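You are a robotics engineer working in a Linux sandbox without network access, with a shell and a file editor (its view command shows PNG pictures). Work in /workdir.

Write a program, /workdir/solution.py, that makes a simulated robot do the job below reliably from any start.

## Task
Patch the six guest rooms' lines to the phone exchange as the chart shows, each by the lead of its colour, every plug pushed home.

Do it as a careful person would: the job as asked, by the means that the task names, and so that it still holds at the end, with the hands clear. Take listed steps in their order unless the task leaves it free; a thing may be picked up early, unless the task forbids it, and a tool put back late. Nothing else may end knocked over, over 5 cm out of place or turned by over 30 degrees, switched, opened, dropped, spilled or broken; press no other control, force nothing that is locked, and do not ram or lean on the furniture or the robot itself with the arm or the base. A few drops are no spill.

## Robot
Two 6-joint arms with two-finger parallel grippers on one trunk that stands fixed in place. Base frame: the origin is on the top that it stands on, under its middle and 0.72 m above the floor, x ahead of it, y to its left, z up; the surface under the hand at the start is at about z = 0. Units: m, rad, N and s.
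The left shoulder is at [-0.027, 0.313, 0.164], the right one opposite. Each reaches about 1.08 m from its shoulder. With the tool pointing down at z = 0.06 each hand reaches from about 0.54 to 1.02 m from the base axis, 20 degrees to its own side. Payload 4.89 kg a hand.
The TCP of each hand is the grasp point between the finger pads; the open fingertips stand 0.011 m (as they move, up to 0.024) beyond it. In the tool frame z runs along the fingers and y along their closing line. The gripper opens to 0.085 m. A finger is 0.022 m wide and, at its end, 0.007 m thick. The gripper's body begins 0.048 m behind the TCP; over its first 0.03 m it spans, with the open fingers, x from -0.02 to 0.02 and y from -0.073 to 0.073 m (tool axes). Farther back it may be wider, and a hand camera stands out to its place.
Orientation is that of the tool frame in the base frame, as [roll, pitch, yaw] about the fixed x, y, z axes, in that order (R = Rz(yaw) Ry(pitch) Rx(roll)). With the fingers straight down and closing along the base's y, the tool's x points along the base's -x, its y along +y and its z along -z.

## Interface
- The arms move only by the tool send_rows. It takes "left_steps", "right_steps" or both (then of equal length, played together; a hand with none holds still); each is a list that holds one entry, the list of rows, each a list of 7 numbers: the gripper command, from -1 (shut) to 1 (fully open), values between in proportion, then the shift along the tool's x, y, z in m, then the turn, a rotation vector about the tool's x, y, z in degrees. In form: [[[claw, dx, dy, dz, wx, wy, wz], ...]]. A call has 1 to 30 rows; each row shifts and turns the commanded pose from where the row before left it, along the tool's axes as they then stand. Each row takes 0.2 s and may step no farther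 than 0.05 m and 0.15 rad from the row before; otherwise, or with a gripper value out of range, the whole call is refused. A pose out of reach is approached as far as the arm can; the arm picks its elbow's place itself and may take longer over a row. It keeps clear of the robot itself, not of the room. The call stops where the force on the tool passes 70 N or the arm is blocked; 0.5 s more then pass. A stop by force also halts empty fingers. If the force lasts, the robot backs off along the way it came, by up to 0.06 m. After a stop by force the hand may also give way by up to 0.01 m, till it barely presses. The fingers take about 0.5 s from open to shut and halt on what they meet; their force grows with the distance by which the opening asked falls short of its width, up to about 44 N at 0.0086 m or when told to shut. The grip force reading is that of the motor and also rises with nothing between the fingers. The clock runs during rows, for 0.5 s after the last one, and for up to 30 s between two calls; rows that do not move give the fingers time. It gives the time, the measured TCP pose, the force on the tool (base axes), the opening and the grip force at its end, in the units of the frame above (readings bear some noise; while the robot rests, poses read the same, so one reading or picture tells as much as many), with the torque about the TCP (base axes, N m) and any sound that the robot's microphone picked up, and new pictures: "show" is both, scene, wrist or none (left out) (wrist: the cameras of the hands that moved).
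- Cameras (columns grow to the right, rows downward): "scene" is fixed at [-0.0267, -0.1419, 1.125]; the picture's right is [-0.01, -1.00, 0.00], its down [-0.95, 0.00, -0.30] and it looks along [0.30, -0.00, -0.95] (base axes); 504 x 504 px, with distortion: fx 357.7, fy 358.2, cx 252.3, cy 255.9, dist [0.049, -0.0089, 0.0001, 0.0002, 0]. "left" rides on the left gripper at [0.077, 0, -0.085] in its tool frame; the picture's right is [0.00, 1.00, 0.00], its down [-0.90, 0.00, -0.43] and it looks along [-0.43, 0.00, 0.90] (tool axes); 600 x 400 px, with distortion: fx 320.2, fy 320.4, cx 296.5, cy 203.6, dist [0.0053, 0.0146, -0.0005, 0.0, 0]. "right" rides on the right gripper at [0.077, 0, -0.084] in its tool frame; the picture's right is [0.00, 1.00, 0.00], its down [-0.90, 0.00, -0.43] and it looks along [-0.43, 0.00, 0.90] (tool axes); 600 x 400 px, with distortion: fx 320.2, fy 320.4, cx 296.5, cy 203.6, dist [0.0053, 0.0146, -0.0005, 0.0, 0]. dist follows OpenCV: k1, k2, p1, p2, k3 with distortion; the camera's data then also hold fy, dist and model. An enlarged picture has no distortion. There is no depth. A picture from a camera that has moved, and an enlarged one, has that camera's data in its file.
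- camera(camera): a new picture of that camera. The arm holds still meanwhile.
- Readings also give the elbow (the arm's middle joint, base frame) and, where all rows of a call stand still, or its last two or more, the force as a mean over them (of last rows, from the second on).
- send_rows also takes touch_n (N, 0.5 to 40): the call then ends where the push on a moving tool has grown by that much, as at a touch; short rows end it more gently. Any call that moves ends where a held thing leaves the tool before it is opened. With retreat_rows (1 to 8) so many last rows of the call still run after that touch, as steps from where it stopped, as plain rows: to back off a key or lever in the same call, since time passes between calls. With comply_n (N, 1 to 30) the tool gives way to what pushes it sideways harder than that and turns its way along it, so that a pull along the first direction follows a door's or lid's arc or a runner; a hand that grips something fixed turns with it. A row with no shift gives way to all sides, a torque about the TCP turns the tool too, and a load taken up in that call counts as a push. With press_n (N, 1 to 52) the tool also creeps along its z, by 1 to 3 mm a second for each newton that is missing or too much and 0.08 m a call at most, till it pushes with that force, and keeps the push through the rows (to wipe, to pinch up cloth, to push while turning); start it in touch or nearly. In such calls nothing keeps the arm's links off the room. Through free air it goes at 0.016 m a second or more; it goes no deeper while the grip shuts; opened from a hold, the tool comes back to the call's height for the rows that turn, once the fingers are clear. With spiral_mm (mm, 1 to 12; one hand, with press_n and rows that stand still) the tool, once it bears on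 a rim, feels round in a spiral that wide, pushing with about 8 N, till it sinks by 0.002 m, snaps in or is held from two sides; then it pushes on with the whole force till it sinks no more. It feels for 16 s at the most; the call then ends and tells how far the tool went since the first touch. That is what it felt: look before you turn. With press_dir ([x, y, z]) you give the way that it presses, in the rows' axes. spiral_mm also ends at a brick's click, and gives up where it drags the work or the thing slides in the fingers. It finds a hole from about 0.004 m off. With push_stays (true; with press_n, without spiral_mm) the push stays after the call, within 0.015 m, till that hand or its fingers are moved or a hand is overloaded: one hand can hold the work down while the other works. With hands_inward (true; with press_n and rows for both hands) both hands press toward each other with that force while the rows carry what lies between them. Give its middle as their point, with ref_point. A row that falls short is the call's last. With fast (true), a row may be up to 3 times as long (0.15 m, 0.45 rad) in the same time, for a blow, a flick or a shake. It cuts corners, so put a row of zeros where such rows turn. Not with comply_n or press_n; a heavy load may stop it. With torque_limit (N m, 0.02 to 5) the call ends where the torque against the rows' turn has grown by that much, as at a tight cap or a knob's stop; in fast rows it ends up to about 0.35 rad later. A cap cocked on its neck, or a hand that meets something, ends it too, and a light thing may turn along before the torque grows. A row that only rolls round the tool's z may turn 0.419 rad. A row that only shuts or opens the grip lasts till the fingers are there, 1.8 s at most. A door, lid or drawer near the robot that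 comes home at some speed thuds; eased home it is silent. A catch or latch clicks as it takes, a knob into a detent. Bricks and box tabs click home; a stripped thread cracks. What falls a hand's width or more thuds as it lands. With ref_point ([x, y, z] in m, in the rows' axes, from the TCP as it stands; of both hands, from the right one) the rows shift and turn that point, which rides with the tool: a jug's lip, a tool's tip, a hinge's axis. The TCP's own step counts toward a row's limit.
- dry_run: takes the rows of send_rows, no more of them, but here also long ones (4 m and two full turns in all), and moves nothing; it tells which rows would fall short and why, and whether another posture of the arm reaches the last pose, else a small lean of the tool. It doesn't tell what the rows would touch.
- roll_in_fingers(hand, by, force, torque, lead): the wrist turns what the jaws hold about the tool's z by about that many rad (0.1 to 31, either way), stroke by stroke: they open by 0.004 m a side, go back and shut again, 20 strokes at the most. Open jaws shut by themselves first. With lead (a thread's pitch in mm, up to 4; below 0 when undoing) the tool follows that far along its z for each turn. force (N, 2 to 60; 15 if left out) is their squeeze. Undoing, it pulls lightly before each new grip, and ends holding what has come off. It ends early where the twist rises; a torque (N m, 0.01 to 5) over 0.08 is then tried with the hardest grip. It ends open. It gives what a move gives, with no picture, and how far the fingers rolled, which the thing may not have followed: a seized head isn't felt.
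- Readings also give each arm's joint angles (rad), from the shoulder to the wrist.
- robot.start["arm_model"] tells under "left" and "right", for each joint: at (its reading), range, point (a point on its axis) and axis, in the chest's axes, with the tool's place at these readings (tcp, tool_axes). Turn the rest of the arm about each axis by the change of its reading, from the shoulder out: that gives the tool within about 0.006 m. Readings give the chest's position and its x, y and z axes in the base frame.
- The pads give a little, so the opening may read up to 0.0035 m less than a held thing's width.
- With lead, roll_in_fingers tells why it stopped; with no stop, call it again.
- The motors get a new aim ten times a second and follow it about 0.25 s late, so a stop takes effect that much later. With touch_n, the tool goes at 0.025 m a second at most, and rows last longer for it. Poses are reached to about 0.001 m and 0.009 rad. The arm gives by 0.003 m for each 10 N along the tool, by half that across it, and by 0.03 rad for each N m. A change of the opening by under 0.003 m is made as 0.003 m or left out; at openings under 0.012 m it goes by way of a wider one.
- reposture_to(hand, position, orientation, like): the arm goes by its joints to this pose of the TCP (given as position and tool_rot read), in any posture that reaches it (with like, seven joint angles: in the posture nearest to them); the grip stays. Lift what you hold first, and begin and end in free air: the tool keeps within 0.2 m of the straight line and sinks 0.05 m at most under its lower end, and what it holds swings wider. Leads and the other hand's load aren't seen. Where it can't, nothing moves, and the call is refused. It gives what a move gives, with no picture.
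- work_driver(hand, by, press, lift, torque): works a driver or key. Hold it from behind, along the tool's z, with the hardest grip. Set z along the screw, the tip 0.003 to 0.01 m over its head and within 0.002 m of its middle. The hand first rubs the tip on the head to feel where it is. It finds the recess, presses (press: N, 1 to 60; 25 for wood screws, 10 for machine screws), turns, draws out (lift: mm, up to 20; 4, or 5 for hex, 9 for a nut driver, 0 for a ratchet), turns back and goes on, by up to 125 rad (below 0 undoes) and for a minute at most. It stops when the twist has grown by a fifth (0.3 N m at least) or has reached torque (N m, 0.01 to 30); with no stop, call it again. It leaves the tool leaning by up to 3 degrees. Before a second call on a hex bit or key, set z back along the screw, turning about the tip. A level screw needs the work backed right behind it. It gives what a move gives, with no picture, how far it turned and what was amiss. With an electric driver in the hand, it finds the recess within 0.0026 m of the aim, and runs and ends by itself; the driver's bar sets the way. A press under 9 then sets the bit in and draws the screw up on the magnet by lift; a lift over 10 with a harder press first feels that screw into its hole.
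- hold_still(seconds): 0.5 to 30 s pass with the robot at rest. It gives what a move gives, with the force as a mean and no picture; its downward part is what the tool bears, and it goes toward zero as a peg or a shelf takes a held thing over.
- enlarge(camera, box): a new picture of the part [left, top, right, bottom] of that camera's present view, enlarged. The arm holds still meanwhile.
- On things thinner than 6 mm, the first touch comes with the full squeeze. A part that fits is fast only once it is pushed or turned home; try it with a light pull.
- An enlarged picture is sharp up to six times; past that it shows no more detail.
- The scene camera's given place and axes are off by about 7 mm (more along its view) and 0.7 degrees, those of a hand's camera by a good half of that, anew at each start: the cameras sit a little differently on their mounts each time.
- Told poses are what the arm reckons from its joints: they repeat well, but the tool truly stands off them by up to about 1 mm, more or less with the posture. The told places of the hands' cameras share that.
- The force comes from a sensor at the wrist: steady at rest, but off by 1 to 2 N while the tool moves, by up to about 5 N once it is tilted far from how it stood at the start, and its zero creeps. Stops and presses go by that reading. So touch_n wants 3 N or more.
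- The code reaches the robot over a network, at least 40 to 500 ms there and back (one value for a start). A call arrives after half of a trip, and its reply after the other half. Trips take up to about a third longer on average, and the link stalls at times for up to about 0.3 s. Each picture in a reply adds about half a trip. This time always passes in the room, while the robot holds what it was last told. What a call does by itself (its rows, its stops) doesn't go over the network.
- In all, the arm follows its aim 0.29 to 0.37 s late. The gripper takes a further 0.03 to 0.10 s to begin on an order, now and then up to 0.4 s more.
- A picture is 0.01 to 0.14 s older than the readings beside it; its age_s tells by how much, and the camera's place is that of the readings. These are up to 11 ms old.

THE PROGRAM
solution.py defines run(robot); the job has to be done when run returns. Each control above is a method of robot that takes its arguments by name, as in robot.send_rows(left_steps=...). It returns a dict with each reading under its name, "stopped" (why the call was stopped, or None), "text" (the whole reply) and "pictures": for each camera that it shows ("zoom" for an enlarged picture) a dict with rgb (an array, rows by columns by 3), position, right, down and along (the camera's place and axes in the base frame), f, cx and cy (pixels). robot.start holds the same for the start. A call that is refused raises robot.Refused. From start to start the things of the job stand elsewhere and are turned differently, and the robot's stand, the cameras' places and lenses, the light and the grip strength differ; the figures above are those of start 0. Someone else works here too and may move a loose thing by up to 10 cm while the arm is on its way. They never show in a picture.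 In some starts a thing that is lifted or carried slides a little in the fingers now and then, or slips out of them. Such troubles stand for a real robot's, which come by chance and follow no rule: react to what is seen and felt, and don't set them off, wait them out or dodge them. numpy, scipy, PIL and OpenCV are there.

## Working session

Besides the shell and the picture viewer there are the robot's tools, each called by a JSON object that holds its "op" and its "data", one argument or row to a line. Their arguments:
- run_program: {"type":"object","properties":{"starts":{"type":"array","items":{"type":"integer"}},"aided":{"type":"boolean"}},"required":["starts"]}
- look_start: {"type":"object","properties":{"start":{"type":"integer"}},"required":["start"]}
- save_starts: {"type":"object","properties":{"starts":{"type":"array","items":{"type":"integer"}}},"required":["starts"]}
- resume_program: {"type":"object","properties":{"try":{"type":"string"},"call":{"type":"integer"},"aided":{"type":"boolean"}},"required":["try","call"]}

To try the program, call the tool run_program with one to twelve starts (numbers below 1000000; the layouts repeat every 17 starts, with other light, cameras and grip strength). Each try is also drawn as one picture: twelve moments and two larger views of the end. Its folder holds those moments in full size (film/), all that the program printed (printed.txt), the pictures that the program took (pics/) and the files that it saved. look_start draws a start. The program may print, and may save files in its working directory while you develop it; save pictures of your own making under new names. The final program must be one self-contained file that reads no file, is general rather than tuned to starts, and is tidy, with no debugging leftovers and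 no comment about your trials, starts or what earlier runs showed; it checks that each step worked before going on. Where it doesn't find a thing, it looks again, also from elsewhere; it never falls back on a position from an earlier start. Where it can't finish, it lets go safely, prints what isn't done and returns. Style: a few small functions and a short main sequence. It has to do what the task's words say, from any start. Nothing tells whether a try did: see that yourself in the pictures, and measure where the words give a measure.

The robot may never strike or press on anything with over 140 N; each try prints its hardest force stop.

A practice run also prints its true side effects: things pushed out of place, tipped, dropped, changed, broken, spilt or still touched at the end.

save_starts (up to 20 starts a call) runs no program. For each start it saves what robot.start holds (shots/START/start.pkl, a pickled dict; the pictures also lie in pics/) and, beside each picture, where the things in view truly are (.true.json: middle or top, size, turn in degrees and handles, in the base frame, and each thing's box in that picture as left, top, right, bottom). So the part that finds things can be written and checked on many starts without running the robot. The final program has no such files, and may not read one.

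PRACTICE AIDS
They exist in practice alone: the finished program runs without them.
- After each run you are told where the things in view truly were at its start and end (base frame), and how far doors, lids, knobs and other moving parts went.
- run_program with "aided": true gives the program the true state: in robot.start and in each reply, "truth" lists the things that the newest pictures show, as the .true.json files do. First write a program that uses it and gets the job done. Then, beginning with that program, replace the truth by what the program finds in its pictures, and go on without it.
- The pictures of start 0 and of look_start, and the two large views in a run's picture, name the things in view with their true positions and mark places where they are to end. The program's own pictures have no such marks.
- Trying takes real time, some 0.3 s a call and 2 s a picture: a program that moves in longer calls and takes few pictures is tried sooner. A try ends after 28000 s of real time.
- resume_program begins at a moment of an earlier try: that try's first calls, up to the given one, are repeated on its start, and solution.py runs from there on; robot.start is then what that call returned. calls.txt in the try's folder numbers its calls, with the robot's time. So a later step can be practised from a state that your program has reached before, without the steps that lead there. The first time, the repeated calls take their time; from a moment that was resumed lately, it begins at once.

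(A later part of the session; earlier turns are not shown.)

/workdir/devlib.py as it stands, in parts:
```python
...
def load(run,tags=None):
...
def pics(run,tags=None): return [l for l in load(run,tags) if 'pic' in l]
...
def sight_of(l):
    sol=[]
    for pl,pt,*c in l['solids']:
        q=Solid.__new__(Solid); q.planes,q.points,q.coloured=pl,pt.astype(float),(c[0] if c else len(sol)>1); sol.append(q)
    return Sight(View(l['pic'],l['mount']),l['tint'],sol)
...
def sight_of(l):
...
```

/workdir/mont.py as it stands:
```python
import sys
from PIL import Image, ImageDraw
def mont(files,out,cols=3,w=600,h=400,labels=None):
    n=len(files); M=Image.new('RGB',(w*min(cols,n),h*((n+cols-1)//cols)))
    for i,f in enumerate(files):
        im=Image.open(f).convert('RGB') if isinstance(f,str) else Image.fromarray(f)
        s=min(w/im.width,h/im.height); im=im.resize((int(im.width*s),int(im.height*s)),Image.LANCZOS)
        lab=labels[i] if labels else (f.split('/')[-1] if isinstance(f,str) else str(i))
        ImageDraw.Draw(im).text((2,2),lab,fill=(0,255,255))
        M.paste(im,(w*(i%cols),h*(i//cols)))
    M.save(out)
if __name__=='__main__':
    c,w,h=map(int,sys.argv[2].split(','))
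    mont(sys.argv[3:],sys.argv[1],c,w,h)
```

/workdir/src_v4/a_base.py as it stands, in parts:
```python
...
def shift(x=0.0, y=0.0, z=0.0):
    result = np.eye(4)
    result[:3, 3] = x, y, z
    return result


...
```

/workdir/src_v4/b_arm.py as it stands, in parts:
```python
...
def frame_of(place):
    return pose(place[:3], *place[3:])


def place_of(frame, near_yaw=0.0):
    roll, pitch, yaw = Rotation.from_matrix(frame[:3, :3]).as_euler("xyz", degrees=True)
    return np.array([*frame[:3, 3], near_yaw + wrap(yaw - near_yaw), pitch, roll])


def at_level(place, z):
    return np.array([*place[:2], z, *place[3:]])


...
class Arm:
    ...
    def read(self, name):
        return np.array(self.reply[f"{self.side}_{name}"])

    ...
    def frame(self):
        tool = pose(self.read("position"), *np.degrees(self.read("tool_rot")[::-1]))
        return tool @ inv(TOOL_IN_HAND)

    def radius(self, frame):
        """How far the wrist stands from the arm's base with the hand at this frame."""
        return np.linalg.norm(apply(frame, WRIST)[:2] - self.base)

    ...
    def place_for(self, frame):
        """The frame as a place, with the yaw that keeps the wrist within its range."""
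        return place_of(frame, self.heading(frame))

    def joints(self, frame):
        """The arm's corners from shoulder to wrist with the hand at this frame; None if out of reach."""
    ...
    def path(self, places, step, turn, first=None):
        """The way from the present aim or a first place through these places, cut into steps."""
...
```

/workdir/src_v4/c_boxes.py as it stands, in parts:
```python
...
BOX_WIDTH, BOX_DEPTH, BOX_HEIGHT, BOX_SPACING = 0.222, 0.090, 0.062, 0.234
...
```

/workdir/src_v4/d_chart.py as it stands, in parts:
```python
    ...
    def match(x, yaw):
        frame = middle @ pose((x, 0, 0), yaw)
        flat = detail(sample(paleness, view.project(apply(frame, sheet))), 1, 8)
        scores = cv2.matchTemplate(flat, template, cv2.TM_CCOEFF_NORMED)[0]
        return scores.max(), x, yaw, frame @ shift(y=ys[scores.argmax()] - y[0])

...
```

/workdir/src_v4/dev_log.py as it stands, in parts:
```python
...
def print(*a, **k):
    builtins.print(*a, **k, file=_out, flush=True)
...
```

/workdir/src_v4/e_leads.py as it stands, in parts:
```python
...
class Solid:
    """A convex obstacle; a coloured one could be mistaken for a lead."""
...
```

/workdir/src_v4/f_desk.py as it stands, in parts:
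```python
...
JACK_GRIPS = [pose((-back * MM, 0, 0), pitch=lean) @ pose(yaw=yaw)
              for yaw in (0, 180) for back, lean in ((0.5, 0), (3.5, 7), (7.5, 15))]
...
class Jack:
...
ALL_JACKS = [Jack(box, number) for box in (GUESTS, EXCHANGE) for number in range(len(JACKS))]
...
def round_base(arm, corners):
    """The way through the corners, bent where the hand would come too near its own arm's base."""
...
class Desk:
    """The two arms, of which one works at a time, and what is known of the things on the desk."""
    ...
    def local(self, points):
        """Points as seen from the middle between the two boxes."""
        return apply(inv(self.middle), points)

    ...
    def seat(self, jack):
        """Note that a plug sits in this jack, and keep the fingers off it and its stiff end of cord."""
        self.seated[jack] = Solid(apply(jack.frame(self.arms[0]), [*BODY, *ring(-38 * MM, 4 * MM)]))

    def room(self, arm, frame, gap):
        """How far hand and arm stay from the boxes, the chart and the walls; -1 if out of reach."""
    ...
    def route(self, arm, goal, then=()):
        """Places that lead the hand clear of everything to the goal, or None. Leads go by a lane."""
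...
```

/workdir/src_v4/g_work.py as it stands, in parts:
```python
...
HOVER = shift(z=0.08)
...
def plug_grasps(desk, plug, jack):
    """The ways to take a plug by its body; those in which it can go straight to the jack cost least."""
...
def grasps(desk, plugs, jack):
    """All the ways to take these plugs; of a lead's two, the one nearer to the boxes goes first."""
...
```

```bash
cd /workdir && sed -n '331,$p' src/g_work.py; cat src/dev_log.py
```

```text
            break
    push(arm, jack, grip, reached)
    return "snap" in arm.heard


def insert(arm, jack, grip):
    """Feel for the jack's mouth, and push the plug home where its nose goes in freely."""
    for y, z in np.array([(0, 0), (0, -1.7), (0, 1.7), (1.5, 0), (-1.5, 0), (0, -3.4), (0, 3.4)]) * MM:
        aimed = shift(0, y, z) @ grip
        _, idle = push(arm, jack, aimed, -3 * MM)
        if arm.read("finger_gap") < 12.5 * MM:
            break
        _, force = push(arm, jack, aimed, 6 * MM)
        if force - idle < 12 and push_home(arm, jack, aimed):
            print(f'  in at {y / MM:.1f} {z / MM:.1f}')  # DEV
            return True
        push(arm, jack, aimed, -3 * MM)
    print('  NOT IN')  # DEV
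    return False


def plug_in(desk, grasp, jack):
    """Take the held plug to its jack and push it home; tells whether this grasp allowed that."""
    arm = grasp.arm
    above, front = jack.approach(arm, grasp.grip)
    if not (grasp.fits_jack and ON_ITS_SIDE < arm.read("finger_gap") < FLAT and carry(desk, grasp, above, [front])):
        return False
    for seat in desk.seats(grasp.plug.colour) if grasp.plug.colour in desk.draped else []:
        draw_clear(desk, arm, seat)
    grip = aimed_grip(desk, grasp, jack)
    if grip is None:
        return False
    above, front = jack.approach(arm, grip)
    if arm.go(above) and lower(arm, front) and insert(arm, jack, grip):
        let_go(arm)
        return True
    rise(arm)
    return False


def connect(desk, jack):
    """Put a loose plug of the right colour into the jack, laying it down and taking it anew as needed."""
    colour, desk.tried, desk.last_tip = desk.wanted[jack], [], 0
    for _ in range(7 if desk.hands[jack] else 0):
        if desk.arms[0].robot.n > 1100: break  # DEV
        plugs = []
        try:
            print(f'{COLOURS[colour]} -> {jack}  call {desk.arms[0].robot.n} t {desk.arms[0].robot.state["time"]}')  # DEV
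            plugs = loose_plugs(desk, colour)
            desk.overview = plugs[0].sight
            grasp = hover_over(desk, plugs, jack)
            take(grasp)
            if plug_in(desk, grasp, jack):
                seat = jack.frame(grasp.arm)[:3, 3]
                trail = grasp.plug.frame[:3, 3] - seat
                desk.last_seen[colour] = seat + trail * min(1, 0.22 / np.linalg.norm(trail)) - [0.03, 0, 0]
                desk.seat(jack)
                return True
            lay_down(desk, grasp, jack)
        except Trouble as trouble:
            print(f"Trying the {COLOURS[colour]} lead for {jack} again: {trouble}.")
            desk.tried += [plug.frame for plug in plugs]
            set_down(desk)
    return False


def patch(desk, colour):
    """Connect a lead's two ends, first at the box on whose side it lies."""
    side = desk.local(desk.last_seen.get(colour, desk.middle[:3, 3]))[1]
    jacks = [jack for jack in ALL_JACKS if desk.wanted[jack] == colour and jack not in desk.seated]
    all(connect(desk, jack) for jack in (jacks if side > 0 else jacks[::-1]))


def press_again(desk, jack, depth):
    """Take hold of a plug that sits only so deep in its jack, and push it home."""
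    for arm, grip in desk.hands[jack]:
        desk.use(arm)
        arm.gap = NARROW_GAP
        above, around = jack.approach(arm, grip, depth)
        if desk.travel(arm, above, [around]):
            if lower(arm, around):
                arm.set_gap(0)
                push_home(arm, jack, grip)
                arm.set_gap(NARROW_GAP)
            rise(arm)
            return


def inspect(desk):
    """Look at the jacks from straight above; how deep the plug sits in each that has its colour."""
    depths = {}
    for box in (GUESTS, EXCHANGE):
        sight = desk.survey(apply(desk.arms[0].boxes[box], (-2 * MM, 0, 0)), 0.095, 0.3, STRAIGHT_DOWN)
        arm = next(iter(desk.working))
        for jack in [jack for jack in ALL_JACKS if jack.box == box]:
            seat = jack.frame(arm)
            if sight and sight.view.shows(apply(seat, [*BODY, *BOOT])).all():
                plug = sight.fit_plug(desk.wanted[jack], seat[:3, 3], [yaw_of(seat)])
                x, y, _ = (inv(seat) @ plug.frame)[:3, 3]
                print('inspect', jack, COLOURS[plug.colour], round(plug.score, 2), round(x / MM, 1), round(y / MM, 1))  # DEV
                if plug.score > (0.15 if jack in desk.seated else 0.65) and abs(y) < 5 * MM:
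                    depths[jack] = HOME + x
            elif jack in desk.seated:
                depths[jack] = HOME
    return depths


def check_jacks(desk):
    """Push in any plug that stands out, and note which jacks are served."""
    for jack, depth in (depths := inspect(desk)).items():
        if depth < HOME - 2 * MM or jack not in desk.seated:
            print('PRESS AGAIN', jack, depth)  # DEV
            press_again(desk, jack, min(depth, HOME))
    desk.seated.clear()
    for jack in depths:
        desk.seat(jack)


def run(robot):
    robot = Tap(robot)  # DEV
    desk = Desk(robot)
    robot.desk = desk  # DEV
    get_to_know(desk)
    order = order_leads(desk)
    for _ in range(2):
        for colour in order:
            patch(desk, colour)
        check_jacks(desk)
        if len(desk.seated) == len(ALL_JACKS) or robot.n > 1100:
            break
    desk.survey(apply(desk.middle, (-0.06, 0, 0)), 0.17)  # DEV
    for arm in list(desk.working):
        desk.park(arm)
    print('LEFT', [str(j) for j in ALL_JACKS if j not in desk.seated], robot.n, robot.state['time'])  # DEV


import pickle, time, builtins
_out = open('out.txt', 'w')
np.set_printoptions(precision=4, suppress=True, linewidth=200)
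def print(*a, **k):
    builtins.print(*a, **k, file=_out, flush=True)
class Tap:
    """Dev wrapper: logs calls and pictures."""
    def __init__(s, robot):
        s.r = robot; s.start = robot.start; s.Refused = robot.Refused; s.n = 0; s.tag = ''; s.state = {k: v for k, v in robot.start.items() if k not in ('pictures', 'text')}
        s.f = open('log.pkl', 'wb'); s.truth = robot.start.get('truth'); s.desk = None; s.dry = open('dry.txt', 'w')
    def note(s, **k):
        pickle.dump(dict(n=s.n, tag=s.tag, **k), s.f); s.f.flush()
    def error(s, plug):
        T = [t for t in s.truth or [] if COLOURS[plug.colour]+' phone' in t['name'] and 'yaw' in t]
        if not T: return ''
        t = min(T, key=lambda t: np.linalg.norm(t['centre'] - plug.frame[:3, 3]))
        return 'true ' + str((apply(inv(plug.frame), t['centre'])*1e3 - [4.8, 0, 0]).round(1)) + f" {t.get('tilt')}"
    def __getattr__(s, name):
        fn = getattr(s.r, name)
        def call(**k):
            o = fn(**k); s.n += 1
            if 'time' in o: s.state = {a: v for a, v in o.items() if a not in ('pictures', 'text', 'truth')}
            if name in ('camera', 'enlarge'):
                p = dict(list(o['pictures'].values())[0]); s.truth = o.get('truth')
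                p['rgb'] = cv2.imencode('.png', p['rgb'])[1]; x = {}
                if s.desk:
                    a = s.desk.arms[k['camera'] == 'right']
                    x = dict(mount=a.mount, boxes=a.boxes, tint=a.table_tint, hand=a.frame)
                s.note(pic=p, side=k['camera'], state=s.state, truth=o.get('truth'), **x); s.tag = ''
            elif name == 'dry_run':
                if 'fall short' in o['text']: builtins.print(s.n, o['text'][:230], file=s.dry, flush=True)
            else:
                if o['stopped'] or 'out of reach' in o['text']:
                    print('   !!', s.n, [l[:200] for l in o['text'].split('\n') if 'stopped' in l or 'out of reach' in l])
                for l in o['text'].split('\n'):
                    if 'heard' in l and l.strip() != 'heard: snap': print('   !!', s.n, l)
            return o
        return call
```

```bash
cd /workdir && cat src/e_leads.py src/e_leadz_held.py src/c_boxes.py
```

```text
# ---------------------------------------------------------------- seeing the leads

def block(xs, ys, zs):
    return grid(xs, ys, zs).reshape(-1, 3)


class Solid:
    """A convex obstacle; a coloured one could be mistaken for a lead."""

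    def __init__(self, corners, coloured=True):
        hull = ConvexHull(corners)
        self.planes, self.coloured = hull.equations, coloured
        self.points = np.linspace(corners[hull.simplices], corners[np.roll(hull.simplices, 1, 1)], 12).reshape(-1, 3)

    def distance(self, points):
        return (points @ self.planes[:, :3].T + self.planes[:, 3]).max(-1)


def box_solid(box):
    return Solid(apply(box, block([0, BOX_DEPTH], [-BOX_WIDTH / 2 - MM, BOX_WIDTH / 2 + MM], [0, BOX_HEIGHT])), False)


def chart_solid(chart):
    """The chart with a margin above and the space behind it."""
    sides = [-CHART_WIDTH / 2 - 4 * MM, CHART_WIDTH / 2 + 4 * MM]
    sheet = apply(SHEET, block([-4 * MM, CHART_LENGTH + 0.02], sides, [0]))
    return Solid(apply(chart, [*sheet, *block([CHART_DEPTH], sides, [0, sheet[:, 2].max()])]))


def link_solid(start, end, radius):
    ball = block(*[[-1, -0.4, 0.4, 1]] * 3)
    ball = radius * ball / np.linalg.norm(ball, axis=1, keepdims=True)
    return Solid(np.vstack([start + ball, end + ball]))


def fill_hull(image, pixels, value):
    hull = cv2.convexHull(np.round(np.clip(pixels, -2e4, 2e4) * 16).astype(np.int32))
    return cv2.fillConvexPoly(image, hull, value, cv2.LINE_8, 4)


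def ring(x, radius):
    angles = np.radians(np.arange(0, 360, 30))
    return np.column_stack([np.full(12, x), radius * np.cos(angles), radius * np.sin(angles)])


# A plug's frame lies on its axis where the fingers hold it; x points to its nose.
NOSE_TIP, HOME, PLUG_LEVEL = 27.5 * MM, 13 * MM, 7 * MM
BODY = np.vstack([block([-9.3, 14.5], [-7.5, 7.5], [-6, 6]), block([-8.3, 13.5], [-6.5, 6.5], [-7, 7])]) * MM
NOSE = block([14.5, 27.5], [-5.9, 5.9], [-4, 4]) * MM
BOOT = np.vstack([ring(-9, 4.2), ring(-20, 2.8)]) * MM
STUB = np.vstack([ring(-20, 1.8), ring(-28, 1.8)]) * MM

# Tints are log(red / green) and log(green / blue), less those of the table.
COLOURS = list(INKS)
RED, YELLOW, GREEN, BLUE, PURPLE, WHITE, CARTON, BARE, HIDDEN = range(9)
TINTS = {(0.8, -0.08): RED, (0.48, -0.16): RED, (0.02, 0.7): YELLOW, (-0.65, 0.28): GREEN, (-0.45, 0.08): GREEN,
         (-0.45, -0.7): BLUE, (0.33, -0.78): PURPLE, (0.25, -0.55): PURPLE, (0.15, 0.31): CARTON,
         (0, 0): BARE, (0.05, 0.12): BARE, (-0.1, -0.2): BARE, (-0.42, -0.32): BARE}


def tints(rgb):
    return -np.diff(np.log(rgb + 10), axis=-1)


class Sight:
    """A view in which each pixel is labelled as a lead's colour, carton, bare or hidden."""

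    def __init__(self, view, table_tint, solids):
        self.view, self.scale = view, view.focal[0] / view.frame[2, 3]
        rgb = cv2.GaussianBlur(view.rgb, (0, 0), 0.8)
        nearest = cdist((tints(rgb) - table_tint).reshape(-1, 2), list(TINTS)).argmin(1)
        labels = np.uint8(list(TINTS.values()))[nearest].reshape(rgb.shape[:2])
        for solid in solids:
            ahead = solid.points[apply(inv(view.frame), solid.points)[:, 2] > 0.02]
            if len(ahead):
                covered = fill_hull(0 * labels, view.project(ahead), 1) > 0
                labels[covered & (solid.coloured | (labels >= WHITE))] = HIDDEN
        plain = (labels == BARE) & ~ndimage.binary_dilation(labels < WHITE, iterations=3)
        whiteness = self.whiteness(rgb, plain) * plain
        blue = rgb[..., 2]
        bright = (whiteness > np.where(blue > 235, 0.2, 0.36)) & (blue > np.percentile(blue, 40))
        labels[ndimage.binary_propagation(bright, mask=whiteness > 0.2)] = WHITE
        cores, rims = (cv2.morphologyEx(np.uint8(labels == CARTON), cv2.MORPH_OPEN, self.disc(width)) for width in (0.02, 0.004))
        cartons = rims & cv2.dilate(cores, self.disc(0.03))
        labels[labels == CARTON] = BARE
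        for outline in cv2.findContours(cartons, cv2.RETR_EXTERNAL, cv2.CHAIN_APPROX_SIMPLE)[0]:
            labels[(fill_hull(0 * cartons, outline[:, 0], 1) > 0) & (labels >= WHITE)] = CARTON
        self.labels = labels
        self.plugs = [plug for colour in range(len(COLOURS)) for plug in self.find_plugs(colour)]

    def disc(self, width):
        return cv2.getStructuringElement(cv2.MORPH_ELLIPSE, (int(width * self.scale) | 1,) * 2)

    def whiteness(self, rgb, plain):
        """How much brighter and less tan each pixel is than the plain pixels around it."""
        value = np.log(rgb + 10) @ np.float32([-0.6, 0, 1])
        step = max(1, int(2.5 * MM * self.scale))
        nearest = ndimage.distance_transform_edt(~plain[::step, ::step], return_indices=True)[1]
        around = ndimage.median_filter(value[::step, ::step][tuple(nearest)], 25, mode="nearest")
        return value - cv2.resize(around, value.shape[::-1])

    def label_at(self, points):
        pixels = np.clip(np.round(self.view.project(points)), 0, self.view.size - 1).astype(int)
        return np.where(self.view.shows(points), self.labels[pixels[..., 1], pixels[..., 0]], HIDDEN)

    def missing_cord(self, colour, frame):
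        """The share of the stretch behind a plug in which no thin cord shows."""
        behind = self.label_at(apply(frame, grid(np.arange(-42, -25, 4), np.arange(-14, 15), [-2])[:, :, 0] * MM))
        widths = np.sum(behind == colour, axis=1)
        excused = np.any(behind == HIDDEN, axis=1) & (colour != WHITE)
        return np.mean((widths > 9) | (widths == 0) & ~excused)

    def fit_plug(self, colour, spot, yaws=range(0, 360, 15)):
        """The plug outline that best covers the colour near a spot: score and frame."""
        cell, half, room = 0.6 * MM, 62, 20
        steps = np.arange(-half - room, half + room + 1) * cell
        area = spot + grid(steps, steps, [0])[:, :, 0]
        labels = self.label_at(area)
        evidence = np.float32(np.where(labels == colour, 1, np.where(labels < BARE, 0, -1)))
        evidence[labels == HIDDEN] = -0.3

        def match(yaw):
            frame = pose(spot, yaw)
            body, boot, stub, nose = [
                fill_hull(np.zeros((2 * half + 1,) * 2, np.uint8), half + (self.view.at_height(
                    self.view.project(apply(frame, part)), spot[2]) - spot)[:, 1::-1] / cell, 1)
                for part in (BODY, BOOT, STUB, NOSE)]
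            inside = body | boot | stub
            halo = (cv2.dilate(body | boot, np.ones((11, 11))) > inside) * np.where(nose, colour != WHITE, 1)
            template = np.float32(inside / inside.sum() - halo / halo.sum()) / 2
            score, at = peak(cv2.matchTemplate(evidence, template, cv2.TM_CCORR))
            frame = shift(*(at - room) * cell) @ frame
            return score - 0.3 * self.missing_cord(colour, frame), yaw, frame

        best = max(map(match, yaws), key=lambda item: item[0])
        best = max(map(match, best[1] + np.arange(-10, 11, 2)), key=lambda item: item[0])
        return Plug(colour, best[2], best[0], self)

    def find_plugs(self, colour):
        """Whatever looks at all like a plug of this colour."""
        cover = cv2.GaussianBlur(np.float32(self.labels == colour), (0, 0), 4 * MM * self.scale)
        blobs, count = ndimage.label((cover > 0.55) & (cover == cv2.dilate(cover, self.disc(0.012))))
        found = [self.fit_plug(colour, self.view.at_height((column, row), PLUG_LEVEL))
                 for row, column in ndimage.maximum_position(cover, blobs, range(1, count + 1))]
        found += [self.fit_plug(colour, apply(plug.frame, (0, side * 0.02, 0))) for plug in found for side in (1, -1)
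                  if plug.score > 0.5 and self.label_at(apply(plug.frame, (0, side * 0.016, 0))) == colour]
        return [plug for plug in found if plug.score > 0.35
                and not any(other.score > plug.score and apart(plug.frame, other.frame) < 0.012 for other in found)]

    def find_cord(self, colour):
        """Frames on the table wherever a lead's cord runs straight, with x along it."""
        points = self.view.at_height(np.argwhere(self.labels == colour)[::2, ::-1], 2 * MM)[:, :2]
        for point in points[np.unique(np.round(points / 0.012), axis=0, return_index=True)[1]]:
            near = points[np.linalg.norm(points - point, axis=1) < 0.014]
            spreads, axes = np.linalg.eigh(np.cov(near.T, bias=True))
            if (0.7 * MM) ** 2 < spreads[0] < (1.9 * MM) ** 2 and spreads[1] > (7 * MM) ** 2:
                yield pose((*near.mean(0), 0), np.degrees(np.arctan2(axes[1, 1], axes[0, 1])))

    def breaks(self, colour):
        """How often a lead passes under another one."""
        mask = np.uint8(self.labels == colour)
        pieces, count = ndimage.label(mask, np.ones((3, 3)))
        long = [max(mask[area].shape) > 0.02 * self.scale for area in ndimage.find_objects(pieces)]
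        joined = cv2.dilate(np.uint8([False, *long])[pieces], self.disc(0.016))
        return sum(long) - ndimage.label(joined)[1]


@dataclass(eq=False)
class Plug:
    colour: int
    frame: np.ndarray
    score: float
    sight: Sight

    def in_view(self):
        return bool(self.sight.view.shows(apply(self.frame, [*BODY, *BOOT])).all())

    @property
    def is_clear(self):
        return bool(self.score > 0.58 and self.in_view)

    def solid(self):
        return Solid(apply(self.frame, [*NOSE, *BODY, *BOOT]))


# ---------------------------------------------------------------- seeing a plug in the fingers

def both_sides(*edges):
    return [np.multiply(edge, [1, side, 1]) for edge in edges for side in (1, -1)]


NOSE_EDGES = both_sides([(26.6, 0, 4), (26.6, 5, 4)], [(19, 5.87, 4), (26, 5.87, 4)])
EDGES_FROM_BEHIND = NOSE_EDGES + both_sides(
    [(14.5, 0, 6.6), (14.5, 5, 6.6)], [(-8.1, 4.1, -6.6), (-8.1, 5.8, -6.6)], [(-19, 2.9, 0), (-15, 3.4, 0)])
EDGES_FROM_AHEAD = NOSE_EDGES + both_sides(
    [(14.7, 0, 4), (14.7, 5, 4)], [(26.6, 0, -4), (26.6, 5, -4)], [(-8.1, 4, 6.6), (-8.1, 5.8, 6.6)])


def fit_held_plug(view, expected):
    """How well a plug's edges show near the expected frame, and its shift along x and z and pitch from there."""
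    ends = np.array(EDGES_FROM_BEHIND if (inv(expected) @ view.frame)[0, 3] < 0 else EDGES_FROM_AHEAD) * MM
    x, y, z = np.linspace(ends[:, 0], ends[:, 1], 8).T
    lengthwise = ends[:, 0, 0] != ends[:, 1, 0]

    def contrast(moves, blur):
        dx, dy, dz, pitch = (moves * [MM, MM, MM, np.pi / 180]).T[..., None, None]
        points = [dx + x * np.cos(pitch) + z * np.sin(pitch), dy + y, dz + z * np.cos(pitch) - x * np.sin(pitch)]
        pixels = view.project(apply(expected, np.stack(points, -1))).reshape(len(moves), -1, 2)
        slopes = np.gradient(cv2.GaussianBlur(np.sqrt(view.rgb), (0, 0), blur) * blur, axis=(0, 1))
        down, across = (np.linalg.norm(sample(slope, pixels).reshape(-1, *x.shape, 3).mean(2), axis=2) for slope in slopes)
        return np.log(0.03 + np.where(lengthwise, across, down)).mean(1)

    def search(around, steps, counts, blur):
        tries = grid(*[step * np.arange(-count, count + 1) for step, count in zip(steps, counts)]).reshape(-1, 4)
        moves = around + tries
        scores = contrast(moves, blur) - 0.1 * np.linalg.norm(moves / [3, 2, 3, 6], axis=1)
        return scores.max(), moves[scores.argmax()]

    _, move = search(0, (0.5, 1, 1, 2), (14, 1, 7, 10), 3.5)
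    _, move = search(move, (0.25, 0.2, 0.5, 0.7), (12, 3, 6, 5), 1.8)
    score, move = search(move, (0.1, 0.1, 0.2, 0.3), (12, 2, 5, 5), 1.3)
    return score, move[0] * MM, move[2] * MM, move[3]


# ---------------------------------------------------------------- the two jack boxes

# A box's frame lies on the table under the middle of its face; x points into the jacks.
BOX_WIDTH, BOX_DEPTH, BOX_HEIGHT, BOX_SPACING = 0.222, 0.090, 0.062, 0.234
JACKS = np.array([[0, (2.5 - n) * 36 * MM, 30 * MM] for n in range(6)])
JACK_HALF_SIZE = np.array([6.7, 4.9]) * MM
GUESTS, EXCHANGE = 0, 1


def log_grey(view):
    return np.log(view.rgb.mean(2) + 8)


def detail(image, fine, coarse):
    image = image.astype(np.float32)
    return cv2.GaussianBlur(image, (0, 0), fine) - cv2.GaussianBlur(image, (0, 0), coarse)


def find_boxes(view):
    """Best match of the pale guest box beside the dark exchange: score and frame between them."""
    cell = 2.5 * MM
    xs, ys = np.arange(0.15, 0.60, cell), np.arange(-0.58, 0.58, cell)
    tx, ty = np.arange(0, BOX_DEPTH + 0.02, cell), np.arange(-0.25, 0.251, cell)
    x, y = tx[:, None], np.abs(np.abs(ty) - BOX_SPACING / 2)
    labels = (np.abs(x - 0.012) < 0.007) & (np.abs(y % 0.036 - 0.018) < np.where(ty > 0, 0.014, 0.006))
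    titles = (np.abs(x - 0.051) < 0.006) & (y < 0.077)
    tops = (x < BOX_DEPTH) & (y < BOX_WIDTH / 2)
    template = detail(tops * np.where(ty > 0, 0.7, -0.8) * (1 - 0.9 * (labels | titles)), 1, 4)
    plane, grey, found = grid(xs, ys, [BOX_HEIGHT])[:, :, 0], log_grey(view), []
    for yaw in np.arange(-15, 15.1, 1.0):
        top = detail(sample(grey, view.project(apply(pose(yaw=yaw), plane))), 1, 4)
        _, score, _, (col, row) = cv2.minMaxLoc(cv2.matchTemplate(top, template, cv2.TM_CCOEFF_NORMED))
        found.append((score, pose(yaw=yaw) @ shift(xs[row] - tx[0], ys[col] - ty[0])))
    return max(found, key=lambda item: item[0])


def peak(scores):
    """The highest score and its (row, column), between the cells."""
    row, col = np.add(np.unravel_index(scores[1:-1, 1:-1].argmax(), np.subtract(scores.shape, 2)), 1)
    lines = np.array([scores[row - 1:row + 2, col], scores[row, col - 1:col + 2]])
    offset = lines @ [-0.5, 0, 0.5] / np.maximum(lines @ [-1, 2, -1], 1e-9)
    return scores[row, col], np.array([row, col]) + np.clip(offset, -1, 1)


def find_jacks(view, box, which, slack):
    """The jacks that show within `slack` of where they are expected, as (number, pixel)."""
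    cell = 0.25 * MM
    outside = np.max(np.abs(grid(np.arange(-44, 45), np.arange(-36, 37))) * cell - JACK_HALF_SIZE, -1)
    hole, rim = outside < 0, np.abs(outside) < 0.5 * MM
    template = detail(-1.0 * hole if which == GUESTS else rim - 0.25 * hole, 2, 14)
    room = int(slack / cell)
    face = grid([0], np.arange(-44 - room, 45 + room), np.arange(-36 - room, 37 + room))[0] * cell
    grey, matches = log_grey(view), {}
    for number, jack in enumerate(JACKS):
        if view.shows(apply(box, jack), margin=20):
            patch = sample(grey, view.project(apply(box, jack + face)))
            matches[number] = cv2.matchTemplate(detail(patch, 1.5, 14), template, cv2.TM_CCOEFF_NORMED)
    if len(matches) < 3:
        return []
    votes = sum(cv2.dilate(match.clip(0) ** 2, np.ones((13, 13))) for match in matches.values())
    common = peak(cv2.GaussianBlur(votes, (0, 0), 3))[1]
    near = np.abs(grid(*[np.arange(2 * room + 1)] * 2) - common).max(-1) < 16
    peaks = {number: peak(match * near) for number, match in matches.items()}
    return [(number, view.project(apply(box, JACKS[number] + [0, *(at - room) * cell])))
            for number, (score, at) in peaks.items() if score > 0.7]


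def adjust(sightings, rough_boxes):
    """The camera's mount and the boxes' frames that best explain the jacks seen."""
    spread = np.array([5, 5, 5, 7, 7, 7] + [12, 12, 0.5, 2, 0.1, 20] * 2) * MM

    def unpack(values):
        mount, *moves = map(twist, (values * spread).reshape(3, 6))
        return mount, [box @ move for box, move in zip(rough_boxes, moves)]

    def misfit(values):
        mount, boxes = unpack(values)
        errors = [values]
        for view, which, jacks in sightings:
            view.frame = view.told @ mount
            errors += [(view.project(apply(boxes[which], JACKS[number])) - pixel) / view.focal / 0.0015
                       for number, pixel in jacks]
        return np.concatenate(errors)

    fit = least_squares(misfit, np.zeros(18), loss="soft_l1", f_scale=2, ftol=1e-4)
    return *unpack(fit.x), np.sqrt(np.sum(fit.fun[18:] ** 2) / max(len(fit.fun) - 18, 1))
```

```bash
cd /workdir && cat lg.py sh.py devlib.py t14.py ed.py mk.sh; ls src; ls runs | tail -30
```

```text
import sys,re,glob
# condensed log: only attempts that were not plain successes (or all with -a)
full='-a' in sys.argv
for a in [x for x in sys.argv[1:] if x[0]!='-']:
  for d in sorted(glob.glob('runs/%03d_start%s'%(int(a.split('_')[0]),(a.split('_')+['*'])[1])),key=lambda d:int(d.split('start')[1])):
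    T=open(d+'/out.txt').read(); print('==',d)
    parts=re.split(r'\n(?=\w+ -> )',T)
    for l in parts[0].split('\n'):
        if '!!' in l or '-r' in sys.argv and l.startswith('reach'): print(l[:170])
    for p in parts[1:]:
        L=[re.sub(' +',' ',l.strip()) for l in p.split('\n') if not l.startswith(('    push','inspect')) and l.strip()]
        s=' | '.join(L)
        s=re.sub(r'the force on the tool changed by as much[^|]*','touch ',s); s=re.sub(r'\(the readings are[^|]*','',s); s=re.sub(r'Trying the .*? again: ','T: ',s)
        s=re.sub(r'\["?\'?stopped in row \d+ \(\w+ hand\): ','',s).replace('exchange ','').replace('room ','').replace('. ',' ').replace('.]',']').replace('[ ','[').replace('grasp ','').replace('score ','')
        s=re.sub(r' t [\d.]+','',s).replace(' -> ','>').replace(' call ','@')
        plain='in at 0.0 0.0' in s and '!!' not in s and 'T:' not in s
        if full or not plain: print(s[:420])
        elif 'LEFT' in s: print(s[s.index('LEFT'):])
from devlib import *
# usage: sh.py cols,w[,L] run:n,n,n-m ...
o=sys.argv[1].split(','); ims=[]; lab=[]
for a in sys.argv[2:]:
    r,ns=a.split(':'); r=glob.glob(f"runs/{int(r.split('_')[0]):03d}_start{r.split('_')[1]}")[0]
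    R=[(int(x.split('-')[0]),int(x.split('-')[-1])) for x in ns.split(',')]
    for l in pics(r):
        if any(x<=l['n']<=y for x,y in R):
            q=annotated(l)[:2 if len(o)>2 else 1]; ims+=q; lab+=[f"{r[5:]} {l['n']} {l['tag']} {l['side']}"]*len(q)
mont(ims,'v/a.png',int(o[0]),int(o[1]),int(o[1])*2//3,lab); print(len(ims))
import glob,pickle,sys,time,re
for f in sorted(glob.glob('/workdir/src/[a-z]_*.py')): exec(compile(open(f).read(),f,'exec'))
from mont import mont
np.set_printoptions(precision=2,suppress=True,linewidth=220)
def load(run,tags=None):
    out=[]
    with open((run if '/' in run else 'runs/'+run)+'/log.pkl','rb') as f:
        while True:
            try: l=pickle.load(f)
            except EOFError: break
            if 'pic' in l:
                if tags and not l['tag'].startswith(tags): continue
                l['pic']['rgb']=cv2.imdecode(l['pic']['rgb'],1)
            elif out and out[-1]['n']==l['n']:
                l.pop('tag'); out[-1].update(l); continue
            else: continue
            out.append(l)
    return out
def pics(run,tags=None): return [l for l in load(run,tags) if 'pic' in l]
def show(L,out='v/a.png',cols=5,w=390): mont([l['pic']['rgb'] for l in L],out,cols,w,w*2//3,[f"{l['n']} {l['side']} {l['tag']}" for l in L])
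PAL=np.array([(255,0,0),(255,220,0),(0,200,0),(0,80,255),(170,0,220),(255,255,255),(160,90,20),(70,70,70),(0,0,0)],np.uint8)
def draw_plug(im,v,F,col=(0,255,255)):
    for part in (BODY,NOSE,BOOT):
        cv2.polylines(im,[cv2.convexHull(np.round(v.project(apply(F,part))*16).astype(np.int32))],True,col,1,cv2.LINE_AA,4)
def sight_of(l):
    sol=[]
    for pl,pt,*c in l['solids']:
        q=Solid.__new__(Solid); q.planes,q.points,q.coloured=pl,pt.astype(float),(c[0] if c else len(sol)>1); sol.append(q)
    return Sight(View(l['pic'],l['mount']),l['tint'],sol)
def annotated(l):
    if l['tag'] not in('survey','hover') or l['tint'] is None: return [l['pic']['rgb']]
    S=sight_of(l); im=S.view.rgb.astype(np.uint8)
    for p in S.plugs:
        draw_plug(im,S.view,p.frame); cv2.putText(im,f'{COLOURS[p.colour][0]}{p.score:.2f}',tuple(S.view.project(p.frame[:3,3]).astype(int)+15),0,.6,(0,255,255),2)
    return [im,PAL[S.labels]]
_so=sight_of
def sight_of(l):
    sol=[]
    for pl,pt,*c in l['solids']:
        q=Solid.__new__(Solid); q.planes,q.points,q.coloured=pl,pt.astype(float),(c[0] if c else len(sol)>1); sol.append(q)
    if sum(not q.coloured for q in sol)<3:
        class A: gap=l['state'][l['side']+'_finger_gap']; frame=l['hand']
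        sol+=[*CAMERA_POLE,*finger_solids(A)]
    return Sight(View(l['pic'],l['mount']),l['tint'],sol)
from devlib import *
# offline smoke test with a fake robot built on logged pictures
L=pics('011_start0')
st=pickle.load(open('shots/0/start.pkl','rb'))
class Fake:
    Refused=KeyError; start=st; tag=''; n=0; state={'time':0}
    def camera(s,camera): return {'pictures':{camera:st['pictures'][camera]}}
    def dry_run(s,**k): return {'text':''}
    def note(s,**k): pass
desk=Desk(Fake())
err=[]
for l in L:
    a=desk.arms[l['side']=='right']
    if 'hand' in l and a.joints(l['hand']) is not None: err.append(a.joints(l['hand'])[3]-l['state'][l['side']+'_elbow'])
print(len(err),len(L),np.percentile(np.abs(err),[50,90],axis=0)*1e3)
l=[x for x in L if x['n']==84][0]
for a in desk.arms: a.boxes=l['boxes']; a.reply=l['state']; a.table_tint=l['tint']
desk.middle=l['boxes'][0]@shift(y=-BOX_SPACING/2); desk.solids=[box_solid(b) for b in l['boxes']]+[chart_solid(desk.middle@shift(.18))]
desk.travel=lambda *a,**k: True
t=time.time(); learn_reach(desk,desk.arms[0]); learn_reach(desk,desk.arms[1]); print('reach',time.time()-t)
t=time.time(); S=desk.see(desk.arms[0],View(l['pic'],l['mount'])); print('see',time.time()-t,[(COLOURS[p.colour],round(p.score,2)) for p in S.plugs])
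P=[p for p in S.plugs if p.colour==4]; j=Jack(0,5)
t=time.time(); G=sorted(grasps(desk,P,j),key=lambda g:g.cost); print('grasps',time.time()-t,len(G))
for g in G[:6]+[g for g in G if g.by_cord][:4]: print(round(g.cost,2),g.arm.side,place_of(g.frame)*[1e3,1e3,1e3,1,1,1],g.gap,g.fits_jack,g.by_cord)
desk.overview=S
t=time.time(); F=sorted(free_spots(desk,P[0],j),key=lambda s:s[1]); print('spots',time.time()-t,len(F))
for s,c in F[:4]: print(round(c,2),desk.local(s[:3,3])*1e3,yaw_of(s))
a=desk.arms[0]; a.gap=0; a.aim=np.array([.4,.52,.085,60,0,0])
for mx in (.305,.205):
    desk.middle=shift(mx,.15); desk.solids=[box_solid(desk.middle@shift(y=s*.117)) for s in (1,-1)]+[chart_solid(desk.middle@shift(.17))]
    t=time.time(); R=desk.route(a,np.array([mx-.031,.123,.085,0,0,0])); print(time.time()-t,len(R))
print(np.array(R)*[1e3,1e3,1e3,1,1,1]//1)
def sub(f,a,b,n=1):
    f=f if '/' in f or f.endswith('.py') else __import__('glob').glob(f'/workdir/src/{f}*.py')[0]
    s=open(f).read(); assert a in s,(f,a); open(f,'w').write(s.replace(a,b,n))
cd /workdir; cat src/[a-z]_*.py src/dev_log.py > solution.py; python3 -c "import ast;ast.parse(open('solution.py').read())"
a_base.py
b_arm.py
c_boxes.py
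collect.py
d_chart.py
dev_log.py
e_leads.py
e_leadz_held.py
f_desk.py
g_work.py
reach.py
x_exp.py.txt
012_start0
013_start11
014_start11
015_start0
015_start1
015_start11
015_start2
015_start3
015_start5
015_start6
015_start7
016_start10
016_start11
016_start12
016_start13
016_start14
016_start15
016_start16
016_start4
016_start8
016_start9
017_start12
018_start11
018_start12
018_start16
018_start18
018_start21
018_start25
018_start26
018_start31
```

```bash
cd /workdir && python3 lg.py 18_11 -a | cut -c1-220
```

```text
== runs/018_start11
blue>114@334 | left relay 0.86 [218 322 7] [0 0 0] 0.02 true [-0.3 -0.7 -0 ] 90 | took 0.0148 32.1 | lay 0.2 0 [120 330 7] -6 | !! 349 touch 
blue>114@351 | left cord 0.81 [83 330 6] [-0 12 -0] 0.018000000000000002 true [-0.5 0.5 -0 ] 90 | took 0.0029 31.3 | lay 0.9 0 [40 420 7] 18
blue>114@372 | right direct 0.81 [78 342 7] [-9 0 10] 0.02 true [-1.1 0.7 -0 ] 90 | took 0.0156 31.8 | held 0.28 x 0.4 z -0.3 pitch 0.7 gap 0.0156 true [-0.1 0 -0.7] 90 | in at 0.0 0.0
blue>C@402 | left direct 0.85 [35 340 7] [-101 -15 0] 0.026000000000000002 true [7.1 -1.1 5 ] 68 | took 0.0152 31.9 | draw -0.16 0.36 0.29 | held -0.41 x 6.0 z 1.1 pitch 10.6 gap 0.0148 true [7.4 0.3 4.3] 68 | in at 0.0 
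yellow>112@454 | left relay 0.88 [190 389 7] [6 0 0] 0.02 true [0.1 -0.5 -0 ] 90 | took 0.0148 31.4 | lay 2.0 0 [100 300 7] -30
yellow>112@472 | left relay 0.73 [99 300 7] [-21 0 0] 0.026000000000000002 true [0.2 -0.5 -0 ] 90 | took 0.0148 32.1 | lay 2.2 -20 [40 300 7] -31
yellow>112@496 | right direct 0.81 [35 302 7] [-30 15 0] 0.026000000000000002 true [-1 -0.4 -0 ] 89 | took 0.0148 31.6 | held 0.16 x -2.0 z -1.0 pitch 1.0 gap 0.0148 true [-2.1 0.2 -1.9] 90 | in at 0.0 0.0
yellow>A@530 | left direct 0.93 [119 429 7] [39 0 0] 0.026000000000000002 true [-0.4 -0.5 -0 ] 90 | took 0.0148 31.6 | draw -0.16 0.36 0.29 | held 0.91 x -0.5 z 0.2 pitch 0.0 gap 0.0148 true [-0.7 0.1 0.6] 90 | in at 0.0
purple>116@564 | left direct 0.90 [192 240 7] [-13 0 0] 0.02 | took 0.0152 32.1 | held 0.12 x -0.2 z 0.0 pitch 0.4 gap 0.0148 | in at 0.0 0.0
purple>D@588 | left direct 0.93 [99 258 7] [11 7 0] 0.026000000000000002 | took 0.0152 31.2 | !! 601 touch | T: the lead caught or slipped on the way.
purple>D@606 | left direct 0.89 [101 258 7] [11 15 0] 0.026000000000000002 | took 0.0148 31.9 | draw -0.11 0.36 0.34 | held 0.32 x -1.2 z 4.0 pitch 12.1 gap 0.0148 | in at 0.0 0.0
white>F@634 | right direct 0.84 [85 -445 7] [4 0 0] 0.02 true [-3 -1 -0] 90 | took 0.0152 32.4 | held 0.52 x -2.0 z 0.0 pitch -2.7 gap 0.0148 true [-2.5 0.8 -0.5] 89 | in at 0.0 0.0
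white>115@663 | right direct 0.82 [36 -384 7] [-32 0 0] 0.026000000000000002 true [-1.3 0.2 -0 ] 88 | took 0.0152 31.9 | draw -0.07 0.3 0.15 | held 0.30 x -1.1 z 1.1 pitch 1.7 gap 0.0148 true [-1.4 0.9 -0.3] 89 | in at 0
green>E@691 | right direct 0.94 [-41 -257 7] [0 7 0] 0.02 true [-0.6 -0 -0 ] 90 | took 0.0148 32.2 | held 0.63 x 0.1 z -0.8 pitch 0.7 gap 0.0148 true [-1.3 -0.1 -0.6] 90 | in at 0.0 0.0
green>113@714 | right direct 0.94 [-31 -292 7] [-13 15 -0] 0.026000000000000002 true [-1.7 0.8 -0 ] 90 | took 0.0152 31.6 | draw -0.07 0.3 0.13 | held -0.25 x -0.9 z 0.9 pitch -0.2 gap 0.0148 true [-1.1 0.2 -0 ] 90 | in 
red>B@756 | right direct 0.93 [173 -358 7] [2 0 0] 0.02 true [-0.8 0.4 -0 ] 90 | took 0.0148 31.8 | held 0.85 x -0.1 z 0.9 pitch 0.7 gap 0.0148 true [-0.5 0.7 -0.1] 90 | in at 0.0 0.0
red>111@779 | right direct 0.80 [41 -264 9] [155 -15 -10] 0.02 true [-0.3 -0.4 -0 ] 90 | took 0.0152 31.6 | held -0.20 x -3.6 z -1.0 pitch -5.6 gap 0.0152 true [-1.2 0.7 1.1] 91 | lay 0.8 0 [-80 -240 7] -40
red>111@803 | left relay 0.95 [-74 -227 7] [-68 0 0] 0.02 true [-1 -0.1 -0 ] 89 | took 0.0148 32.3 | lay 0.6 0 [-120 -240 7] -40
red>111@832 | left relay 0.92 [-114 -244 7] [-62 0 0] 0.026000000000000002 true [-1.9 -0.9 4 ] 70 | took 0.0148 32.4 | lay 1.0 0 [-80 -270 7] -40
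red>111@860 | left relay 0.94 [-84 -264 7] [-56 0 0] 0.026000000000000002 true [-1.2 -1 2 ] 76 | took 0.0148 32.0 | lay 1.0 0 [-40 -270 7] -40
red>111@884 | left relay 0.94 [-46 -261 7] [-53 0 0] 0.026000000000000002 true [-1.5 -0.1 -0 ] 88 | took 0.0152 31.4 | lay 1.7 0 [-100 -180 7] -29
red>111@912 | T: the plug is no longer there.
red>111@920 | right relay 0.94 [-99 -181 7] [-30 12 0] 0.026000000000000002 true [-1.5 -0.5 -0 ] 90 | took 0.0148 32.0 | lay 1.0 0 [-140 -210 7] -36
red>111@946 | left relay 0.93 [-114 -225 7] [-37 0 0] 0.026000000000000002 true [-0.7 -0.6 -0 ] 90 | took 0.0152 32.2 | lay 1.1 0 [-60 -270 7] -40
red>111@968 | left relay 0.77 [-58 -261 7] [-24 0 0] 0.026000000000000002 true [-2.6 -1.3 3 ] 90 | took 0.02 31.5 | T: the lead did not come up in the fingers.
red>111@988 | left cord 0.77 [-84 -250 3] [-26 0 0] 0.018000000000000002 true [0.3 1.1 3 ] 90 | took 0.0068 31.2 | lay 1.5 0 [-120 -270 7] -40
red>111@1013 | left relay 0.84 [-121 -266 7] [-41 0 0] 0.026000000000000002 true [-1.2 -1.3 2 ] 90 | took 0.0152 31.7 | lay 1.7 0 [-40 -300 7] -40
red>111@1045 | left relay 0.94 [-42 -297 7] [-30 0 0] 0.026000000000000002 true [-0.3 0.1 1 ] 93 | took 0.0148 31.5 | lay 1.9 0 [20 -300 7] -40
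red>111@1077 | right direct 0.68 [9 -294 7] [156 -15 0] 0.026000000000000002 true [4.7 -0.3 4 ] 107 | took 0.0152 31.9 | held -0.31 x 3.8 z 2.1 pitch -18.0 gap 0.0152 true [4.3 0 4 ] 108 | lay 1.8 0 [-120 -180 7] -29 | L
```

```bash
cd /workdir && cat >> devlib.py <<'E'
def desk_at(run,n):
    """Desk rebuilt from a log at picture n (dry runs always pass)."""
    L=pics(run); l=[x for x in L if x['n']>=n and 'solids' in x][0]
    st=pickle.load(open('shots/0/start.pkl','rb'))
    class Fake:
        Refused=KeyError; start=st; tag=''; n=0; state={'time':0}
        def camera(s,camera): return {'pictures':{camera:st['pictures'][camera]}}
        def dry_run(s,**k): return {'text':''}
        def note(s,**k): pass
    desk=Desk(Fake())
    for a in desk.arms: a.boxes=l['boxes']; a.reply=l['state']; a.table_tint=l['tint']; a.aim=a.place_for(a.frame)
    desk.middle=l['boxes'][0]@shift(y=-BOX_SPACING/2); desk.solids=[]
    for pl,pt,c in l['solids'][:3]:
        q=Solid.__new__(Solid); q.planes,q.points,q.coloured=pl,pt.astype(float),c; desk.solids.append(q)
    arm=desk.arms[l['side']=='right']; desk.working={arm}; arm.gap=l['state'][l['side']+'_finger_gap']
    desk.wanted={Jack(b,k):c for c,ks in enumerate([(0,1),(1,0),(2,4),(3,2),(5,3),(4,5)]) for b,k in enumerate(ks)}
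    T=open('runs/'+run+'/out.txt').read()
    for m in re.finditer(r"reach (\w+) (\[.*\])",T):
        for j,s in zip(ALL_JACKS,eval(m.group(2))): desk.hands[j]+=[(desk.arms[m.group(1)=='right'],JACK_GRIPS[int(i)]) for i in s]
    for p in re.split(r'\n(?=\w+ -> )',T)[1:]:
        m=re.match(r'\w+ -> (\w+ \w+)  call (\d+)',p)
        if int(m.group(2))<l['n']-12 and ' in at' in p: desk.seat([j for j in ALL_JACKS if str(j)==m.group(1)][0])
    S=sight_of(l); desk.overview=S
    return desk,S,l
E
cat > t17.py <<'E'
from devlib import *
desk,S,l=desk_at('018_start11',804)
print(l['n'],l['tag'],desk.middle[:3,3],[str(j) for j in desk.seated])
j=Jack(0,0); P=[p for p in S.plugs if p.colour==0 and p.is_clear and desk.local(p.frame[:3,3])[1]<-.2]
print([(a.side,g[1,1]) for a,g in desk.hands[j]])
for g in list(plug_grasps(desk,P[0],j))[:8]:
    print(g.cost,g.arm.side,g.fits_jack,g.arm.radius(g.frame),desk.room(g.arm,g.frame,g.gap),g.arm.place_for(g.frame),g.arm.place_for(j.frame(g.arm)@g.grip))
G=sorted(grasps(desk,P,j),key=lambda g:g.cost)
for g in G[:5]:
    g.arm.gap=g.gap; place=g.arm.place_for(g.frame)
    print(round(g.cost,2),g.arm.side,g.fits_jack,g.arm.aim,desk.route(g.arm,place_of(g.frame@HOVER,place[3])) is not None)
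E
python3 t17.py; grep -c . runs/018_start11/dry.txt; awk '$1>800 && $1<830' runs/018_start11/dry.txt | cut -c1-250; grep -B1 -A8 "call 803" runs/018_start11/out.txt; python3 lg.py 18_11 -r | head -4
```

```text
811 survey [0.2  0.15 0.  ] ['room 114', 'exchange C', 'room 112', 'exchange A', 'room 116', 'exchange D', 'exchange F', 'room 115', 'exchange E', 'room 113', 'exchange B']
[('right', np.float64(-1.0))]
1.955710782238284 right True 0.30107233421009805 0.011871586897984357 [  0.12  -0.07   0.01 112.   -15.     0.  ] [  0.18   0.36   0.03 179.68 -15.    -0.02]
1.808333333333335 right True 0.30107233421009805 0.011871876277645965 [  0.12  -0.07   0.01 112.   -15.     0.  ] [  0.18   0.36   0.03 179.68 -15.    -0.02]
2.9863465837875633 right True 0.2749919815528098 0.02312324381807042 [  0.12  -0.07   0.01 114.66 -14.77 -10.35] [  0.18   0.36   0.03 179.68 -15.    -0.02]
3.0755470076151097 right True 0.33109838459662216 0.003024177212477025 [  0.12  -0.07   0.01 109.34 -14.77  10.35] [  0.18   0.36   0.03 179.68 -15.    -0.02]
4.2656874373504134 right True 0.25425809437441227 0.036133895324193394 [  0.12  -0.07   0.01 117.24 -14.08 -20.65] [  0.18   0.36   0.03 179.68 -15.    -0.02]
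inf right True 0.3637462625107442 -0.003980528936148343 [  0.13  -0.07   0.01 106.76 -14.08  20.65] [  0.18   0.36   0.03 179.68 -15.    -0.02]
2.2462257886207126 left False 0.5010980435843032 0.01673643688862292 [  0.13  -0.08   0.01 -68.     0.     0.  ] [ 0.19  0.36  0.03 -0.32 -0.    0.02]
2.2083333333333344 left False 0.5010980435843032 0.018209267255958284 [  0.13  -0.08   0.01 -68.     0.     0.  ] [ 0.19  0.36  0.03 -0.32 -0.    0.02]
4.53 right True [ 0.27 -0.15  0.6  -0.21  0.   -0.02] False
4.68 right True [ 0.27 -0.15  0.6  -0.21  0.   -0.02] False
4.93 left False [ 0.1  -0.09  0.26 -0.09 -0.23  0.32] True
4.97 left False [ 0.1  -0.09  0.26 -0.09 -0.23  0.32] True
5.23 right False [ 0.27 -0.15  0.6  -0.21  0.   -0.02] True
236
  lay 0.8 0 [ -80. -240.    7.] -40
red -> room 111  call 803 t 1267.1
  grasp left relay score 0.95 [ -74. -227.    7.] [-68.   0.   0.] 0.02 true [-1.  -0.1 -0. ] 89
  took 0.0148 32.3
  lay 0.6 0 [-120. -240.    7.] -40
red -> room 111  call 832 t 1329.6
  grasp left relay score 0.92 [-114. -244.    7.] [-62.   0.   0.] 0.026000000000000002 true [-1.9 -0.9  4. ] 70
  took 0.0148 32.4
  lay 1.0 0 [ -80. -270.    7.] -40
red -> room 111  call 860 t 1383.8
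== runs/018_start11
reach left ['', '', '', '45', '012345', '012345', '012345', '012345', '012345', '012345', '012345', '012345']
reach right ['5', '2345', '12345', '012345', '012345', '012345', '012345', '012345', '012345', '012345', '012345', '012345']
blue>114@334 | left relay 0.86 [218 322 7] [0 0 0] 0.02 true [-0.3 -0.7 -0 ] 90 | took 0.0148 32.1 | lay 0.2 0 [120 330 7] -6 | !! 349 touch 
```

```bash
cd /workdir && cat >> t17.py <<'E'
g=G[0]; arm=g.arm; place=arm.place_for(g.frame); goal=place_of(g.frame@HOVER,place[3])
print(goal, desk.room(arm,frame_of(goal),g.gap))
first,last=arm.aim,at_level(goal,.11)
for way in ([],[at_level(first,.11)],[np.array([*first[:3], *last[3:]]), at_level(last, .6)]):
    places=[*round_base(arm,[first,*way,last]),goal]
    print([round(desk.room(arm,frame_of(p),arm.gap)*1e3) for p in arm.path(places,.025,15,first)])
print(arm.joints(frame_of(goal)))
E
python3 t17.py | tail -11
```

```text
5.23 right False [ 0.27 -0.15  0.6  -0.21  0.   -0.02] True
[  0.13  -0.09   0.08 112.   -15.     0.  ] -0.0033933787734310994
[80, 67, 54, 42, 31, 20, 10, 1, -8, -16, -24, -30, -36, -40, -44, -46, -47, -46, -44, -41, -36, -29, -19, -12, -3]
[80, 70, 61, 54, 47, 41, 36, 32, 29, 26, 24, 22, 21, 21, 22, 23, 26, 29, 34, 40, 48, 38, 26, 15, 5, -4, -11, -15, -19, -19, -12, -3]
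[80, 75, 69, 65, 63, 64, 69, 75, 82, 75, 68, 60, 54, 49, 44, 39, 33, 28, 15, 4, -5, -14, -22, -29, -34, -40, -44, -48, -50, -52, -53, -53, -52, -49, -45, -39, -31, -19, -12, -3]
[[ 0.06 -0.42  0.16]
 [-0.04 -0.32  0.16]
 [-0.15 -0.43  0.56]
 [-0.06 -0.53  0.56]
 [ 0.17 -0.31  0.33]
 [ 0.09 -0.22  0.33]]
```

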